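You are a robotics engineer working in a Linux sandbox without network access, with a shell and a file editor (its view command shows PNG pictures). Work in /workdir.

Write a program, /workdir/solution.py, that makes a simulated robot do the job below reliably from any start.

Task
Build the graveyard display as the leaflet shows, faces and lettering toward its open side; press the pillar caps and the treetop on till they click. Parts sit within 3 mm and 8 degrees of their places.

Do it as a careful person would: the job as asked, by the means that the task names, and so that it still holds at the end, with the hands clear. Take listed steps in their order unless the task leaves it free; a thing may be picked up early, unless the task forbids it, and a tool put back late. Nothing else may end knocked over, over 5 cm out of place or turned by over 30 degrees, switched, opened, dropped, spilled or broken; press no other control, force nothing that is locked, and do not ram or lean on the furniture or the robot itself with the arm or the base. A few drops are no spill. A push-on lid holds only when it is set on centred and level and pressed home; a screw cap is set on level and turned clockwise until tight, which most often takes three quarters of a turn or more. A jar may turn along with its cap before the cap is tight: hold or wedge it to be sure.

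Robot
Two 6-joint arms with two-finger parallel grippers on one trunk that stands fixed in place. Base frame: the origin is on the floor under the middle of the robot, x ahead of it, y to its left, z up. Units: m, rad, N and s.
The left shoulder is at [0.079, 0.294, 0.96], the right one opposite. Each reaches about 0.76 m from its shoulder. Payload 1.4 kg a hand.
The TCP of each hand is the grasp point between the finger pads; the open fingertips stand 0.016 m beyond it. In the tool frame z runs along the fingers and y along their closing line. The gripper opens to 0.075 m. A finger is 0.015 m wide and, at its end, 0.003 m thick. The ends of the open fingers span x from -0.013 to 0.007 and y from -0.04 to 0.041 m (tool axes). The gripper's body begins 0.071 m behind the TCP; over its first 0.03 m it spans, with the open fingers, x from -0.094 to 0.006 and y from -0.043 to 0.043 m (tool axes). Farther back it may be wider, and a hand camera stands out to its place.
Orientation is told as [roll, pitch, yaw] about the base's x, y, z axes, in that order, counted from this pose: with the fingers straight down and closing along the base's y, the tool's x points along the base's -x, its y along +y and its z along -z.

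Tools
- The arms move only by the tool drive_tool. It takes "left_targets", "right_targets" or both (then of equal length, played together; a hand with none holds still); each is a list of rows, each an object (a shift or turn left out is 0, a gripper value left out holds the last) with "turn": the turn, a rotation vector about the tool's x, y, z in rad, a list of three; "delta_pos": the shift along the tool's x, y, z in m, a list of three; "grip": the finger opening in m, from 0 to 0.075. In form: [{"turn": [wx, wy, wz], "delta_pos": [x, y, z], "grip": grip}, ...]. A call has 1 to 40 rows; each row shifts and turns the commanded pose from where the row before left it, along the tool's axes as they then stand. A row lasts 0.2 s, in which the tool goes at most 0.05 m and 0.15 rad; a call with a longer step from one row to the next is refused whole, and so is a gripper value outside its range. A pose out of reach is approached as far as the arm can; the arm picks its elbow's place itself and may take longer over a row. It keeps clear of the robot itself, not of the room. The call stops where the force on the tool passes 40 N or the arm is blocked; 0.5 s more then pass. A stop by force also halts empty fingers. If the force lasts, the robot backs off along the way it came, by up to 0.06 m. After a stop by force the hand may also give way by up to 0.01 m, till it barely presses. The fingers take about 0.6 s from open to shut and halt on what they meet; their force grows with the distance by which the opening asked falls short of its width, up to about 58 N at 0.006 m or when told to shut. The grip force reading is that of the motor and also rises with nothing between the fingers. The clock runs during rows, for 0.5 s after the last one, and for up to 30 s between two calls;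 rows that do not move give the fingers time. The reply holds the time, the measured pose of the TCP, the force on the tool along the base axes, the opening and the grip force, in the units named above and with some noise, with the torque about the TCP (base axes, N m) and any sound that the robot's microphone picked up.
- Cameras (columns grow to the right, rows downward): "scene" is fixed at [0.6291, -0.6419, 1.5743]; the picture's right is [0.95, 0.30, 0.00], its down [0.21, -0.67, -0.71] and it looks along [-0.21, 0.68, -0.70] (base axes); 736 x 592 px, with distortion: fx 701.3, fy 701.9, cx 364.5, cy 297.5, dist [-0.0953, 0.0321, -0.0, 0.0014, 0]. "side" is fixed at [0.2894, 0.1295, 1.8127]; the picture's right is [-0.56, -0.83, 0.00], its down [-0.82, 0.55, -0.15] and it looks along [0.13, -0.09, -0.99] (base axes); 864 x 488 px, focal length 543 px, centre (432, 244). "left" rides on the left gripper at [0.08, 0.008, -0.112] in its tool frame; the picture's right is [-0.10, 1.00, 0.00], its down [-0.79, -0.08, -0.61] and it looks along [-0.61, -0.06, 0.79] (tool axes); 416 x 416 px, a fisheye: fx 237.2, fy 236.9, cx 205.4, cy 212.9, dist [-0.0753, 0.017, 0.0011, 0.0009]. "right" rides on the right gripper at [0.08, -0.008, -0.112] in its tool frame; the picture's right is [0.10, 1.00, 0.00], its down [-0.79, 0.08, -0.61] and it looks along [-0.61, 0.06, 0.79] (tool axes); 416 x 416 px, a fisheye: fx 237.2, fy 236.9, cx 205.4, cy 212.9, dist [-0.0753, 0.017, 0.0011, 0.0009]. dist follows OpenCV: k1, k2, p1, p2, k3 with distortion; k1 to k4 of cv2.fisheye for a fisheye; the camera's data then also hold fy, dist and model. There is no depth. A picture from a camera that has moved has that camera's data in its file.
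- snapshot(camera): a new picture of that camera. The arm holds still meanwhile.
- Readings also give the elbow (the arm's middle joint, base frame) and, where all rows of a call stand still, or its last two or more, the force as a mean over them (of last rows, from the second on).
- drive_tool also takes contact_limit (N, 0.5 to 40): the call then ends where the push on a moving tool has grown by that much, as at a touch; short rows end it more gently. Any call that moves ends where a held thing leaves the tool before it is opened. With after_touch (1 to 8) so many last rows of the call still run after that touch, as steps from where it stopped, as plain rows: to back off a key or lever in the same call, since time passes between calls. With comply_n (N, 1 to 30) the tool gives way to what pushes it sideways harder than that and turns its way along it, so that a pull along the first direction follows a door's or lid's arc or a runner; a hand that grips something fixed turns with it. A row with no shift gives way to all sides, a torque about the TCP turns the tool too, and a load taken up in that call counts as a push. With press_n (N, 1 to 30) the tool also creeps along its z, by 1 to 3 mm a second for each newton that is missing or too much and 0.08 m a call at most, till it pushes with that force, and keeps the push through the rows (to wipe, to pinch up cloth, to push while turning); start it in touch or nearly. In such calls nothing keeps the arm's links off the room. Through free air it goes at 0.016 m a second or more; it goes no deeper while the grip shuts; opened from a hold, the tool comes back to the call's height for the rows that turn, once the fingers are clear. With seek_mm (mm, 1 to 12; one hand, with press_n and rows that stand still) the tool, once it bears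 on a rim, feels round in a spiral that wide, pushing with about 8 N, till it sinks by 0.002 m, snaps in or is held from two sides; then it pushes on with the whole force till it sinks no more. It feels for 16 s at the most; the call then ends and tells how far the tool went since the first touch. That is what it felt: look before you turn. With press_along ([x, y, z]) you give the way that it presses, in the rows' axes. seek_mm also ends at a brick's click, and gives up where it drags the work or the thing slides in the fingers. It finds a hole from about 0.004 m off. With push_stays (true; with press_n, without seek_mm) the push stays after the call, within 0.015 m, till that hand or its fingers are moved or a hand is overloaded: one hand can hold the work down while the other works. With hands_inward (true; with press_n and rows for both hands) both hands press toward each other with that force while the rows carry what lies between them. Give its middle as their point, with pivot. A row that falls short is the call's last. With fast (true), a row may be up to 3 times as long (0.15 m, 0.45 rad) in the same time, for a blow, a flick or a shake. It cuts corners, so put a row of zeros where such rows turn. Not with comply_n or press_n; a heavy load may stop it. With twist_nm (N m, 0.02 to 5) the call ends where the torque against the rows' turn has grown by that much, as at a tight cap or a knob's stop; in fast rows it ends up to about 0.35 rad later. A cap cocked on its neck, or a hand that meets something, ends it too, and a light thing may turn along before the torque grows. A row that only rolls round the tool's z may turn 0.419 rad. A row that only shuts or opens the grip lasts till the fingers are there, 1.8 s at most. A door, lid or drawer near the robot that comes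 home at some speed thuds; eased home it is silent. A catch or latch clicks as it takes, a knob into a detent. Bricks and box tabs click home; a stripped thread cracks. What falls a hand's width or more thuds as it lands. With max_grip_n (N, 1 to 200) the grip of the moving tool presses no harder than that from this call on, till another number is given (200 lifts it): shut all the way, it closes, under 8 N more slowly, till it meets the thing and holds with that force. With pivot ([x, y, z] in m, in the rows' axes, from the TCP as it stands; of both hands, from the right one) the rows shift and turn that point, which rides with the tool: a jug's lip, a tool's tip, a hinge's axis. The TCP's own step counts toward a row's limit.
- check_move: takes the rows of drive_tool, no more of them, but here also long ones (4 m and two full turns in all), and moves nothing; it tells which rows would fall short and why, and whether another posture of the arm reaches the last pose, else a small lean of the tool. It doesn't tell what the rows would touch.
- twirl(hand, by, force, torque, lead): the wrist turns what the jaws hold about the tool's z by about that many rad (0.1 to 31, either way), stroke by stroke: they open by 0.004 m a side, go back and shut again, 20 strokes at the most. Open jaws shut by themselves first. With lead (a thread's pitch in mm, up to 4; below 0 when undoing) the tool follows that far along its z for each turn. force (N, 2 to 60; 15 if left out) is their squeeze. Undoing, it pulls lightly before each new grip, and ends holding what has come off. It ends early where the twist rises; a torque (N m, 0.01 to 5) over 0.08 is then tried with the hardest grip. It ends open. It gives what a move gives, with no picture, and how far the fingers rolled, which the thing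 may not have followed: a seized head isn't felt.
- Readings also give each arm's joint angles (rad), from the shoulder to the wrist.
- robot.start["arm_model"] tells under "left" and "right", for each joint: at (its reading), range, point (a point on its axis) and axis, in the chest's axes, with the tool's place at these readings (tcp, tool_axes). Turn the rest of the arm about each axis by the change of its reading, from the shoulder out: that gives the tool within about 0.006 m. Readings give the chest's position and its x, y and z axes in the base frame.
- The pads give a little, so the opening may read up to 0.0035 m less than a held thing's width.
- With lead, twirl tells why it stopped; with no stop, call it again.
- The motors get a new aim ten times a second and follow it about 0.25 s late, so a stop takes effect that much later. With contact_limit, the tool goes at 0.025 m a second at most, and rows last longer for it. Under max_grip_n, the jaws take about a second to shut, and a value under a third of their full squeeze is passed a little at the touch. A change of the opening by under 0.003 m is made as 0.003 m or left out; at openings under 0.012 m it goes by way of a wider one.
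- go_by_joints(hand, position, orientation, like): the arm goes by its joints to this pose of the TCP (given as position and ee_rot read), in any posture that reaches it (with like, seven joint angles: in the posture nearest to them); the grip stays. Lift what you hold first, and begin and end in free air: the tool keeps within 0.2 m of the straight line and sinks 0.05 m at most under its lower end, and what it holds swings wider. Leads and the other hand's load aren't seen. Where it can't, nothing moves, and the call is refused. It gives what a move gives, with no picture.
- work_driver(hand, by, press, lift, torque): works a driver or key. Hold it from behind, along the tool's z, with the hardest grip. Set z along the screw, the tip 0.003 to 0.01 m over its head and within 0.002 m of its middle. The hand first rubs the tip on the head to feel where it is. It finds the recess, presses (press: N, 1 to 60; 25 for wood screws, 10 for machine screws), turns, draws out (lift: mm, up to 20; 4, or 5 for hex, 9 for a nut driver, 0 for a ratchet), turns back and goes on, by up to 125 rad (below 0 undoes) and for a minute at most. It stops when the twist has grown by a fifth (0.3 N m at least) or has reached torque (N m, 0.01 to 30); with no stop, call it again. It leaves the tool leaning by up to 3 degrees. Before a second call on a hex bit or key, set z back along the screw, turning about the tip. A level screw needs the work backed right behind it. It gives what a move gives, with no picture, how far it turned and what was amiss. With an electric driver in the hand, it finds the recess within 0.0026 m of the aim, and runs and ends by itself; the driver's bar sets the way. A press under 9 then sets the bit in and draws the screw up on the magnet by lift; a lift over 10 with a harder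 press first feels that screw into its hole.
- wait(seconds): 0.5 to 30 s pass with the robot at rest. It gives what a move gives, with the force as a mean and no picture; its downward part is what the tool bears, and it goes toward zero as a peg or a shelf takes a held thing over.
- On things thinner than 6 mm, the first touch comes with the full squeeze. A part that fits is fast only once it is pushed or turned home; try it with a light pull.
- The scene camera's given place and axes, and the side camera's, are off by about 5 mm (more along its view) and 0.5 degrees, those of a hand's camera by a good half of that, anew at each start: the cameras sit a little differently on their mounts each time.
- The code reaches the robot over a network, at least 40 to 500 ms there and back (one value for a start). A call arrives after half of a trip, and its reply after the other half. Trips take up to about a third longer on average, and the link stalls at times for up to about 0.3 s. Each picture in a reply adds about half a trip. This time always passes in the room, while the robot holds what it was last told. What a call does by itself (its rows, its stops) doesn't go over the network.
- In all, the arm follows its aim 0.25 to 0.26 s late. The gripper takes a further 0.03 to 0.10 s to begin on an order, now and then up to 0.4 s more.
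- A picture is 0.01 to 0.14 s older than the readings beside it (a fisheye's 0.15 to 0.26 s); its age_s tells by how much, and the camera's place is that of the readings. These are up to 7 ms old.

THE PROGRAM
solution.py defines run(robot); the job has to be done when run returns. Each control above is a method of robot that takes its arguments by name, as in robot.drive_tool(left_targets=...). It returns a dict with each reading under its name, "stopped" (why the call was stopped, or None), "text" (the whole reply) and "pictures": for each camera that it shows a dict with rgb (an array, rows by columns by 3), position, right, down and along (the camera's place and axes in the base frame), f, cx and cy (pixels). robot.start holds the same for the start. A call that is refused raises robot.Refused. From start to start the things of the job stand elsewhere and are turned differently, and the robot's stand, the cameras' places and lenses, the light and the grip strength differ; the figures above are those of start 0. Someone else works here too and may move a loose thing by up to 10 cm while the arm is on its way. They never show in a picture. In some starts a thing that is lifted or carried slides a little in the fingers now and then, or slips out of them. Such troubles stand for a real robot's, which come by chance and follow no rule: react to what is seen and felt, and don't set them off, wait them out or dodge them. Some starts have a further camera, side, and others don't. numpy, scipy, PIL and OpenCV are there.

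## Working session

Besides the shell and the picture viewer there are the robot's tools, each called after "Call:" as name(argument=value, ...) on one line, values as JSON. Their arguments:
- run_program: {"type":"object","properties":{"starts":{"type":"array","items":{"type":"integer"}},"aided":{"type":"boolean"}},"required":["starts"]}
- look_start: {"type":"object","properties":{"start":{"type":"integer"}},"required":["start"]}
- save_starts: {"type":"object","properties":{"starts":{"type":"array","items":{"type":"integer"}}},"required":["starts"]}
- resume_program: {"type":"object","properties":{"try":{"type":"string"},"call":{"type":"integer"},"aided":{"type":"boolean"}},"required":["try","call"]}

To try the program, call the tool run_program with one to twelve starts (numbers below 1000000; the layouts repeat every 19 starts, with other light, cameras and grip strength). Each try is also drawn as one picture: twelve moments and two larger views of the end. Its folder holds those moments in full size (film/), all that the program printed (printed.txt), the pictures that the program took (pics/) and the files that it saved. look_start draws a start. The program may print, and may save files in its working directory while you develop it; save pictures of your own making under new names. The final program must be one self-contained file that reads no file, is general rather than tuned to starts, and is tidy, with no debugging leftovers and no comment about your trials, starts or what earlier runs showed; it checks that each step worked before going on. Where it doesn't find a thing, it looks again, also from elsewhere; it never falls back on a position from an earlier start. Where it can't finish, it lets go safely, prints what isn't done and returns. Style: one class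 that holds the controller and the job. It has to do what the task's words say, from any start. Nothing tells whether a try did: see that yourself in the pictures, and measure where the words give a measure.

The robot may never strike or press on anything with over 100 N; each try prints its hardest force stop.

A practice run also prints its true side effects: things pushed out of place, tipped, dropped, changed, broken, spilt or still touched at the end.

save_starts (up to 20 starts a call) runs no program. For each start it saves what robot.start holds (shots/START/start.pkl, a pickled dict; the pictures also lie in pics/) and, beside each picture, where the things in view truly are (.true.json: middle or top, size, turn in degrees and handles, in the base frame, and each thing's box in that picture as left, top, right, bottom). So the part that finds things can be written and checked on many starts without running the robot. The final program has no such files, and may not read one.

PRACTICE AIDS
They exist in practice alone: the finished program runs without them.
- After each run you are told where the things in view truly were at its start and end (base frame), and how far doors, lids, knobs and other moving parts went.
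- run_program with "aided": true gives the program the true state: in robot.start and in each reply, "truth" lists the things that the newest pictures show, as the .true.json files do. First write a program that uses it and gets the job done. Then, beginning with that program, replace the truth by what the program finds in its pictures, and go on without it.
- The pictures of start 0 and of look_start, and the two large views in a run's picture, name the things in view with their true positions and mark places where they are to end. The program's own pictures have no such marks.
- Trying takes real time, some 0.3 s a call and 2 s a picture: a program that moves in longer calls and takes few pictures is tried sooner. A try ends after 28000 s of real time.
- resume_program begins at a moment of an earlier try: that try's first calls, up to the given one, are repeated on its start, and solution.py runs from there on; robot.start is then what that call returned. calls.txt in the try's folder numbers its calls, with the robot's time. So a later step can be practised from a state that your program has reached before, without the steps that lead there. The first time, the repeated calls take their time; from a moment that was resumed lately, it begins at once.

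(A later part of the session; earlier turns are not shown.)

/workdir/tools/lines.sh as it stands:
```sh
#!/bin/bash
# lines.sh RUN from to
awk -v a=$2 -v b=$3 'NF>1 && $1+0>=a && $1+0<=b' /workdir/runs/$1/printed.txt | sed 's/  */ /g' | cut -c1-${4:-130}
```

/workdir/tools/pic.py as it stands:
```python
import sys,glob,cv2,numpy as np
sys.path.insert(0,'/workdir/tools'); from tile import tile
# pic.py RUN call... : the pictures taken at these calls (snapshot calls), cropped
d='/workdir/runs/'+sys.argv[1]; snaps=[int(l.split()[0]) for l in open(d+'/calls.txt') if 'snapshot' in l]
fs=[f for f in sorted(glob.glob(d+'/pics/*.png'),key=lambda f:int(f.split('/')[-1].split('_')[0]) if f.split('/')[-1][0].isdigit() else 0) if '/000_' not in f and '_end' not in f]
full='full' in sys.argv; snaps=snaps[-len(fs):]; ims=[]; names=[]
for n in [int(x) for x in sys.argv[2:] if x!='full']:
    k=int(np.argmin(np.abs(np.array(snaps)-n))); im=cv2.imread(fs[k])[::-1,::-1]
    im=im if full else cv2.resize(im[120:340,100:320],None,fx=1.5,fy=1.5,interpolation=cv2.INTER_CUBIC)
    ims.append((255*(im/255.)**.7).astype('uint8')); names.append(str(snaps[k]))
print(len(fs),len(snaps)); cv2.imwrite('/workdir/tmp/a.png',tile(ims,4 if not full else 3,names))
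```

```bash
cd /workdir; grep -h RESULT runs/055_*/printed.txt | awk '{$1="";print}' | sort | cut -c1-110
```

```text
 RESULT S0 19 top 6.0 last [6.0 0.4 2.2 0.5 6.0] FAIL the fence has slipped out of the fingers
 RESULT S0 19 top 6.7 last [6.2 15.3 25.1 17.3 14.0] slip [-0.1 0.1 1.7 -0.2 0.7 0.5]
 RESULT S0 19 top 7.4 last [5.5 9.7 21.8 12.6 14.0] slip [-0.1 0.1 2.0 0.4 1.5 -0.1]
 RESULT S0 19 top 7.6 last [7.6 19.1 29.7 21.3 17.0] slip [2.0 0.0 1.7 0.3 3.2 -0.0]
 RESULT S0 19 top 8.1 last [7.6 26.4 32.3 26.6 18.0] slip [-1.7 -0.2 5.6 0.2 -2.5 0.1]
 RESULT S0 26 top 6.0 last [3.4 -5.3 13.3 2.6 11.0] FAIL the fence does not go in
 RESULT S0 26 top 6.0 last [3.4 -5.3 13.3 2.6 11.0] slip [0.3 0.3 -1.3 -2.5 -1.0 0.2]
 RESULT S0 26 top 6.7 last [4.8 9.6 28.1 16.1 17.0] FAIL the fence is not held as it should be
 RESULT S0 26 top 6.7 last [5.5 12.7 28.3 18.3 13.0] slip [1.4 0.2 3.3 -0.7 3.5 0.6]
 RESULT S0 26 top 7.4 last [3.4 1.0 20.3 7.8 17.0] FAIL the fence does not go in
 RESULT S0 26 top 7.4 last [3.4 1.0 20.3 7.8 17.0] slip [2.4 -0.3 3.5 0.6 5.5 0.0]
 RESULT S0 26 top 7.4 last [6.2 15.1 30.7 22.9 15.0] slip [-1.3 0.1 3.3 0.0 -3.6 -0.1]
 RESULT S0 26 top 8.1 last [8.1 -0.8 3.7 1.3 9.0] FAIL the fence has slipped out of the fingers
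 RESULT S1 19 top 6.0 last [6.0 3.2 16.3 9.3 17.0] slip [1.0 0.3 2.1 -0.2 2.1 -0.0]
 RESULT S1 19 top 6.5 last [6.5 20.7 32.0 25.5 16.0] slip [1.4 0.4 4.8 -0.4 6.7 0.2]
 RESULT S1 19 top 7.5 last [7.5 9.4 25.5 16.0 21.0] slip [2.2 0.1 2.1 0.2 2.7 0.0]
 RESULT S1 26 top 5.5 last [5.5 1.3 2.8 0.7 7.0] FAIL the fence has slipped out of the fingers
 RESULT S1 26 top 6.0 last [5.0 8.6 22.8 15.5 15.0] FAIL the fence does not go in
 RESULT S1 26 top 6.0 last [5.0 8.6 22.8 15.5 15.0] slip [-2.0 -0.8 3.5 2.3 1.6 -1.7]
 RESULT S1 26 top 8.5 last [5.0 14.8 28.9 19.0 20.0] slip [0.5 -1.0 -0.1 2.0 10.9 -0.1]
 RESULT S2 19 top 5.0 last [5.0 11.5 21.4 13.7 13.0] FAIL the fence does not go in
 RESULT S2 19 top 5.0 last [5.0 11.5 21.4 13.7 13.0] slip [0.4 0.1 2.8 -0.0 -0.2 0.2]
 RESULT S2 19 top 5.5 last [5.5 1.3 15.5 6.5 15.0] FAIL the fence does not go in
 RESULT S2 19 top 5.5 last [5.5 1.3 15.5 6.5 15.0] slip [1.5 -0.1 2.8 -0.2 2.2 -0.0]
 RESULT S2 19 top 6.5 last [5.5 4.3 18.8 8.9 17.0] slip [3.1 0.0 2.2 0.4 3.4 -0.0]
 RESULT S2 19 top 7.0 last [6.5 9.6 19.7 11.4 20.0] slip [-0.2 -0.0 1.8 -0.3 -1.3 0.0]
 RESULT S2 26 top 4.5 last [4.5 9.5 10.4 7.8 5.0] FAIL the fence has slipped out of the fingers
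 RESULT S2 26 top 5.5 last [2.5 -1.4 17.9 5.0 9.0] FAIL the fence is not held as it should be
 RESULT S2 26 top 5.5 last [2.5 -1.4 17.9 5.0 9.0] slip [2.9 -0.2 2.9 -0.5 4.5 -0.0]
 RESULT S2 26 top 6.0 last [5.5 6.2 25.1 15.0 16.0] slip [-0.9 -0.2 4.6 0.0 -3.7 -0.0]
 RESULT S2 26 top 6.0 last [6.0 5.4 26.3 16.1 16.0] slip [-2.1 -1.1 4.5 2.0 -1.6 -0.3]
 RESULT S3 19 top 5.5 last [5.5 1.7 16.4 7.9 15.0] slip [0.3 -0.1 0.3 0.0 2.3 0.4]
 RESULT S3 19 top 6.0 last [3.5 3.7 13.8 4.6 12.0] FAIL the fence does not go in
 RESULT S3 19 top 6.0 last [3.5 3.7 13.8 4.6 12.0] slip [3.8 -0.0 5.1 0.2 2.8 -0.0]
 RESULT S3 19 top 6.0 last [4.0 2.5 12.5 3.2 20.0] FAIL the fence has slipped out of the fingers
 RESULT S3 19 top 6.0 last [4.5 7.4 17.5 8.3 14.0] slip [-0.1 0.1 2.4 0.0 -1.8 0.2]
 RESULT S3 19 top 6.0 last [4.5 9.6 24.1 11.5 21.0] slip [1.8 -0.1 3.4 -0.3 4.2 -0.2]
 RESULT S3 26 top 4.5 last [4.5 5.5 8.4 5.1 5.0] FAIL the fence has slipped out of the fingers
 RESULT S3 26 top 5.0 last [3.5 -2.2 12.2 4.1 10.0] FAIL the fence has slipped out of the fingers
 RESULT S3 26 top 5.0 last [3.5 -5.8 11.4 1.8 10.0] FAIL the fence has slipped out of the fingers
 RESULT S3 26 top 5.5 last [3.0 -6.9 14.4 1.8 17.0] FAIL the fence has slipped out of the fingers
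 RESULT S3 26 top 5.5 last [5.5 1.0 3.1 0.7 7.0] FAIL the fence has slipped out of the fingers
 RESULT S3 26 top 6.0 last [6.0 8.1 11.5 7.1 8.0] FAIL the fence has slipped out of the fingers
 RESULT S3 26 top 7.5 last [4.5 -3.9 8.9 3.5 17.0] FAIL the fence has slipped out of the fingers
```

```bash
cd /workdir; python tools/pic.py 055_start16 84 86 89 107 125; grep -n "does not go in" runs/055_*/printed.txt | cut -c1-60
```

```text
26 26
runs/055_start16/printed.txt:32:132 RESULT S2 19 top 5.0 las
runs/055_start18/printed.txt:36:146 RESULT S0 26 top 6.0 las
runs/055_start20/printed.txt:21:113 RESULT S0 26 top 7.4 las
runs/055_start20/printed.txt:116:343 RESULT S3 19 top 6.0 la
runs/055_start3/printed.txt:19:108 RESULT S2 19 top 5.5 last
runs/055_start4/printed.txt:54:187 RESULT S1 26 top 6.0 last
```

View /workdir/tmp/a.png

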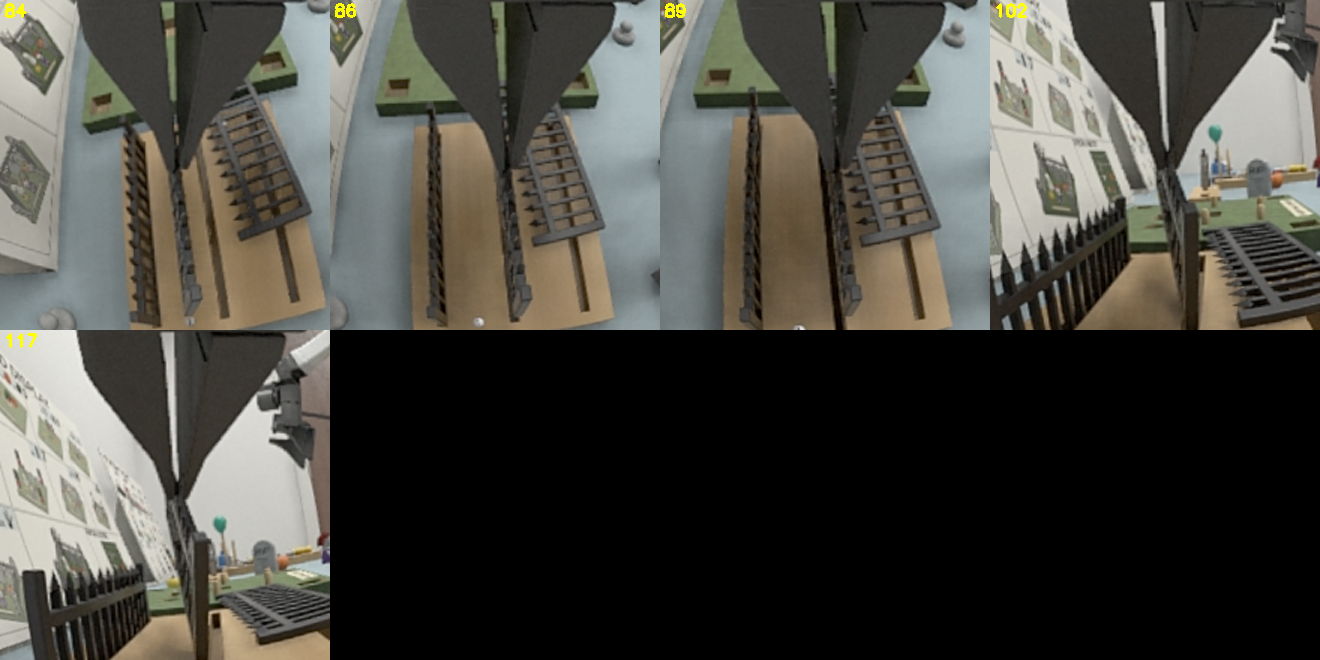

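```bash
cd /workdir; for r in 207 208; do grep -n "TROUBLE" runs/054_start$r/printed.txt | cut -c1-100; done; tools/lines.sh 054_start207 379 470 130 | grep -v "plinth q\|pillar q" | head -70
```

```text
460:509 TROUBLE the fence does not go in
174:190 TROUBLE the doll is not where it was
478:518 TROUBLE the fence does not go in
644:661 TROUBLE the fence does not go in
379 fence q0.57 s1.5 b1.00 held [6.5 -0.0 49.6]
381 fence q0.42 s3.6 b1.00 held [3.3 -0.5 51.4]
383 hover [-1.2 0.0 7.9] aside [0.0 0.0] F -0.23
384 fence q0.41 s1.7 b1.00 held [4.6 -0.4 51.8]
386 hover [-0.1 0.5 0.6] aside [0.0 0.0] F 0.0
387 try [-0.7 0.5 -3.9] aside [0.0 0.0] F 3.6
393 fence q0.43 s3.8 b1.00 held [5.2 -0.4 52.1]
393 down [5.6 -0.9 14.3] aside [0.0 0.0] F 7.6
396 hover [0.6 -0.6 -0.3] aside [0.2 0.0] F -0.3
397 try [1.0 -0.6 -6.7] aside [0.2 0.0] F 0.7
401 fence q0.35 s3.7 b1.00 held [6.2 -0.3 52.3]
401 down [0.8 -0.4 17.7] aside [0.2 0.0] F 8.32
404 hover [1.3 -0.1 1.1] aside [0.2 0.2] F -0.2
405 try [0.0 -0.0 -7.3] aside [0.2 0.2] F -0.4
409 fence q0.39 s3.3 b1.00 held [7.1 -0.3 52.1]
409 down [-0.1 -0.0 17.7] aside [0.2 0.2] F 8.88
412 hover [0.6 0.6 0.4] aside [0.5 0.0] F -0.2
413 try [-0.2 0.0 -7.3] aside [0.5 0.0] F 0.1
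417 fence q0.41 s2.8 b1.00 held [8.0 -0.3 51.8]
417 down [2.0 0.1 17.9] aside [0.5 0.0] F 9.62
420 hover [1.2 -0.2 0.1] aside [0.8 0.0] F 0.1
421 try [0.7 0.1 -6.2] aside [0.8 0.0] F 1.1
425 fence q0.43 s2.1 b1.00 held [8.7 -0.2 51.3]
425 down [2.2 -0.2 17.6] aside [0.8 0.0] F 8.5
429 hover [2.0 0.6 6.9] aside [0.8 0.2] F -0.57
430 fence q0.46 s4.5 b1.00 held [9.3 -0.3 51.0]
432 hover [0.8 -0.5 -0.9] aside [0.8 0.0] F -0.5
433 try [1.2 0.5 -7.5] aside [0.8 0.0] F 0.7
437 fence q0.41 s1.5 b1.00 held [9.9 -0.1 51.2]
437 down [1.6 -0.6 18.0] aside [0.8 0.0] F 10.08
440 hover [-0.6 -0.5 0.1] aside [0.5 0.0] F -0.4
441 try [-0.0 -0.6 -6.5] aside [0.5 0.0] F 0.1
445 fence q0.43 s1.1 b1.00 held [10.1 -0.1 51.0]
445 down [0.5 1.1 17.9] aside [0.5 0.0] F 7.77
448 hover [-0.0 0.9 -1.0] aside [1.0 0.0] F 0.1
449 try [0.3 -0.4 -6.4] aside [1.0 0.0] F 0.7
453 fence q0.44 s1.4 b1.00 held [10.4 -0.1 50.7]
453 down [2.0 -1.5 17.7] aside [1.0 0.0] F 10.05
456 hover [0.6 -0.2 -0.5] aside [1.0 0.0] F 0.1
457 try [1.3 0.9 -7.1] aside [1.0 0.0] F 0.9
461 fence q0.40 s1.6 b1.00 held [10.6 -0.2 50.4]
461 down [1.3 0.2 18.3] aside [1.0 0.0] F 9.43
464 hover [-0.3 -0.2 -1.1] aside [1.0 -0.2] F 0.0
465 try [0.8 -1.2 -7.3] aside [1.0 -0.2] F 0.4
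469 fence q0.41 s1.9 b1.00 held [10.9 -0.2 50.1]
469 down [2.1 -1.0 18.6] aside [1.0 -0.2] F 9.17
```

```bash
cd /workdir; grep -n "PLAN\|PLACED" runs/054_start207/printed.txt | sed -n '25,60p' | cut -c1-150; python tools/pic.py 054_start207 381 384 401 437 full; cp tmp/a.png tmp/b.png;  tools/lines.sh 054_start207 505 590 130 | grep -v "plinth q\|pillar q\|opinion\|PLACED" | head -50
```

```text
281:257 PLACED orange pumpkin [-1.1 -0.2 -0.1 -0.9 -0.8 -0.0] True 4 4
282:257 PLACED yellow pumpkin [-0.2 -0.1 0.7 0.7 0.9 -0.3] True 4 4
283:257 PLAN t530 cpu48 back left pillar [403.5 233.6] left cost 0.6 to back left pillar tilts 10 10 w18 z37 lean False
299:277 PLACED back left pillar [-0.0 -0.0 0.0 -0.2 -0.2 -0.1] True
300:277 PLAN t566 cpu50 back right pillar [491.9 355.5] left cost 0.9 to back right pillar tilts 20 20 w18 z49 lean False
318:301 PLACED back right pillar [0.1 -0.0 -0.0 0.1 0.5 0.6] True
319:301 PLAN t604 cpu52 front left pillar [496.3 292.7] left cost 0.5 to front left pillar tilts 10 10 w18 z37 lean False
335:321 PLACED front left pillar [0.0 0.1 0.1 0.7 0.6 -0.5] True
336:321 PLAN t635 cpu53 front right pillar [492.6 -13.5] left cost 0.8 to front right pillar tilts 20 20 w18 z37 lean False
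352:341 PLACED front right pillar [0.1 -0.1 0.1 -0.7 0.1 0.5] True
353:341 PLAN t667 cpu56 back fence [548.6 313.8] left cost 0.9 to back fence tilts 10 10 w4 z39 lean False
373:366 PLACED back fence [-0.7 0.3 -0.1 -3.8 -0.3 -0.3] True
374:366 PLAN t716 cpu58 left fence [586.9 314.2] left cost 1.7 to left fence tilts 13 10 w4 z39 lean True
516:517 PLACED back fence [-0.7 0.2 -0.9 -3.3 1.2 -0.3] True 3 3
517:517 PLACED front right pillar [0.2 -0.1 -0.3 -1.4 0.2 0.6] True 3 3
518:517 PLACED front left pillar [0.0 -0.4 -0.6 0.3 0.1 0.6] True 4 4
519:517 PLACED back right pillar [-1.1 0.4 -1.9 2.0 2.1 1.7] True 4 4
520:517 PLACED back left pillar [-0.7 -0.8 -0.3 -0.6 0.6 0.2] True 2 2
521:517 PLACED trunk [0.2 -0.1 -1.3 -0.4 -0.8 -0.0] True 3 3
522:517 PLACED ghost [-0.1 -0.1 -0.3 -0.6 -0.1 2.9] True 4 4
523:517 PLACED doll [-0.1 0.2 -0.2 1.2 0.3 4.6] True 4 4
524:517 PLACED headstone [-0.1 0.6 -0.5 0.5 -0.0 -0.2] True 2 2
525:517 PLACED cross [-0.1 0.5 -0.2 0.4 0.2 1.9] True 3 3
526:517 PLACED mound [0.6 -0.0 -0.1 -1.1 -0.2 -0.2] True 4 4
527:517 PLACED orange pumpkin [-1.4 -0.2 -0.2 1.8 -1.3 -0.0] True 4 4
528:517 PLACED yellow pumpkin [-0.2 -0.1 1.2 -0.1 0.2 -0.3] True 4 4
529:517 PLAN t972 cpu70 aside fence [487.8 62.9] left cost 1.3 to slot 1 tilts 24 36 w4 z42 lean False
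557:556 PLACED slot 1 [-186.9 147.4 0.0 0.0 0.0 -0.6] False
615:565 PLACED back fence [-0.9 0.1 -1.8 -0.9 2.3 -0.2] True 4 4
616:565 PLACED front right pillar [0.2 0.2 -1.3 -1.3 0.6 0.6] True 3 3
617:565 PLACED front left pillar [0.4 -0.4 -0.5 0.5 -0.1 0.5] True 3 4
618:565 PLACED back right pillar [-1.4 0.7 -1.9 2.0 2.1 1.5] True 4 4
619:565 PLACED back left pillar [-0.9 -1.0 0.2 -0.8 0.0 0.2] True 2 2
620:565 PLACED trunk [0.0 -0.4 -1.5 -0.3 -0.3 -0.0] True 4 4
621:565 PLACED ghost [-0.2 -0.2 -0.2 -1.2 -0.4 3.2] True 4 4
622:565 PLACED doll [-0.0 0.3 -0.2 1.2 0.1 2.6] True 4 4
201 201
505 fence q0.48 s3.4 b1.00 held [17.2 -0.1 45.4]
505 down [5.1 -0.9 15.5] aside [-1.0 0.0] F 10.63
508 hover [0.5 -0.8 1.0] aside [-1.5 0.0] F 0.7
509 TROUBLE the fence does not go in
511 rack q0.45 s2.5 b0.32 
513 stand q0.19 s1.9 b0.50 
514 lag [-6.5 2.5 -4.4 16.7 25.3 -4.6] s47
515 rack q0.36 s2.6 b0.59 
515 stand q0.21 s2.8 b0.37 
517 stand q0.21 s3.6 b0.69 
517 PLAN t972 cpu70 aside fence [487.8 62.9] left cost 1.3 to slot 1 tilts 24 36 w4 z42 lean False
520 fence q0.56 s2.2 b1.00 held [19.3 -0.1 48.2]
520 rack q0.24 s2.3 b0.49 
522 hover [-0.4 -0.4 6.5] aside [0.0 0.0] F -0.02
523 fence q0.57 s3.5 b1.00 held [19.8 0.1 50.5]
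523 rack q0.27 s0.7 b0.44 
525 hover [0.7 -0.2 2.0] aside [0.0 0.0] F 1.0
526 try [0.7 1.7 -3.2] aside [0.0 0.0] F 1.9
528 fence q0.47 s2.7 b1.00 held [21.5 -0.0 50.2]
528 down [1.4 -5.9 10.8] aside [0.0 0.0] F 4.78
531 hover [-0.2 0.9 1.4] aside [0.0 0.0] F 0.0
532 try [1.2 0.4 -2.6] aside [0.0 0.0] F 2.2
535 hover [0.4 -0.6 2.3] aside [0.0 -0.5] F 0.7
536 try [1.1 0.5 -2.5] aside [0.0 -0.5] F 1.8
539 hover [0.4 -0.2 3.0] aside [-0.2 -0.8] F 0.0
540 try [1.2 0.0 -2.7] aside [-0.2 -0.8] F 2.1
543 hover [-0.2 -1.4 1.1] aside [-0.2 -1.2] F 1.2
544 try [1.7 -1.8 -2.8] aside [-0.2 -1.2] F 4.1
547 hover [0.6 1.7 8.0] aside [0.0 1.5] F -0.06
548 fence q0.48 s3.4 b1.00 held [25.0 -0.2 42.3]
548 rack q0.24 s1.5 b0.38 
550 hover [-0.7 1.4 0.9] aside [0.0 1.0] F 0.5
551 try [0.3 1.2 -4.5] aside [0.0 1.0] F 2.7
553 fence q0.40 s2.5 b1.00 held [26.2 -0.0 42.1]
553 down [1.1 1.7 2.6] aside [0.0 1.0] F 3.74
555 lag [-8.4 0.3 0.6 6.4 35.4 -2.6] s106
556 fence q0.44 s4.0 b0.69 
558 rack q0.84 s1.9 b0.31 
558 stand q0.21 s4.2 b0.49 
560 stand q0.22 s2.1 b0.72 
562 stand q0.28 s3.4 b0.53 
565 rack q0.70 s2.8 b0.09 
565 PLAN t1070 cpu79 left fence [548.7 313.9] left cost 0.9 to left fence tilts 20 20 w4 z39 lean False
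567 fence q0.40 s2.7 b0.64 
569 landed [-1.0 0.1 -0.0 -0.2 0.2 -0.2] [-2.1 -0.7 0.4]
570 grip 3.0 of 4.0, 60.0 N
572 fence q0.42 s2.8 b1.00 held [12.2 -0.0 46.6]
574 fence q0.45 s1.2 b1.00 held [17.1 0.3 41.2]
576 hover [-0.3 -0.4 7.7] aside [0.0 0.0] F 0.33
577 fence q0.45 s1.2 b1.00 held [17.5 0.2 40.8]
```

View /workdir/tmp/b.png

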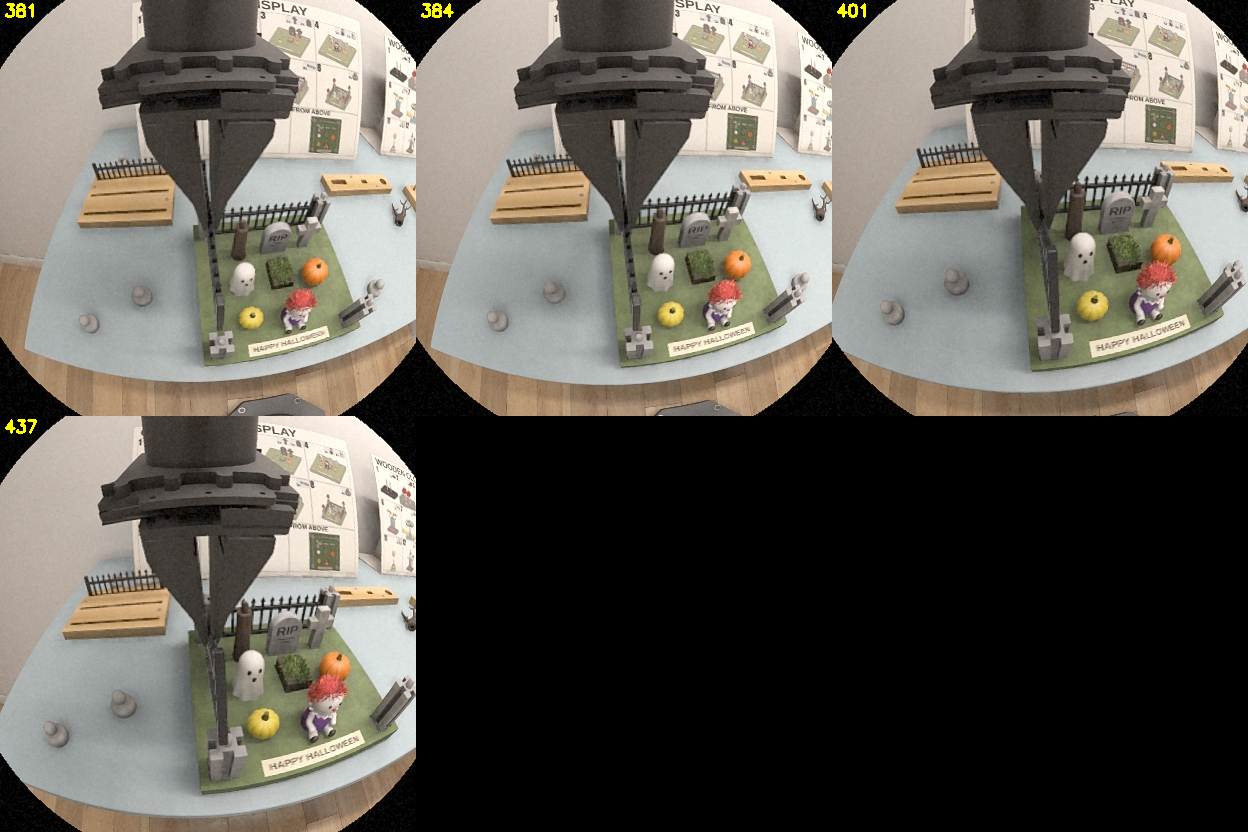

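```bash
cd /workdir && ls && wc -l src/*.py
```

```text
pics
runs
shots
solution.py
src
start0
tmp
tools
   105 src/a_geometry.py
   121 src/b_shapes.py
   232 src/b_things.py
   283 src/c_vision.py
   173 src/c_vision2.py
   115 src/d_arms.py
   175 src/d_grasps.py
   428 src/e_core.py
   331 src/f_find.py
   314 src/g_plan.py
   393 src/h_handle.py
   249 src/i_job.py
     4 src/z_run.py
  2923 total
```

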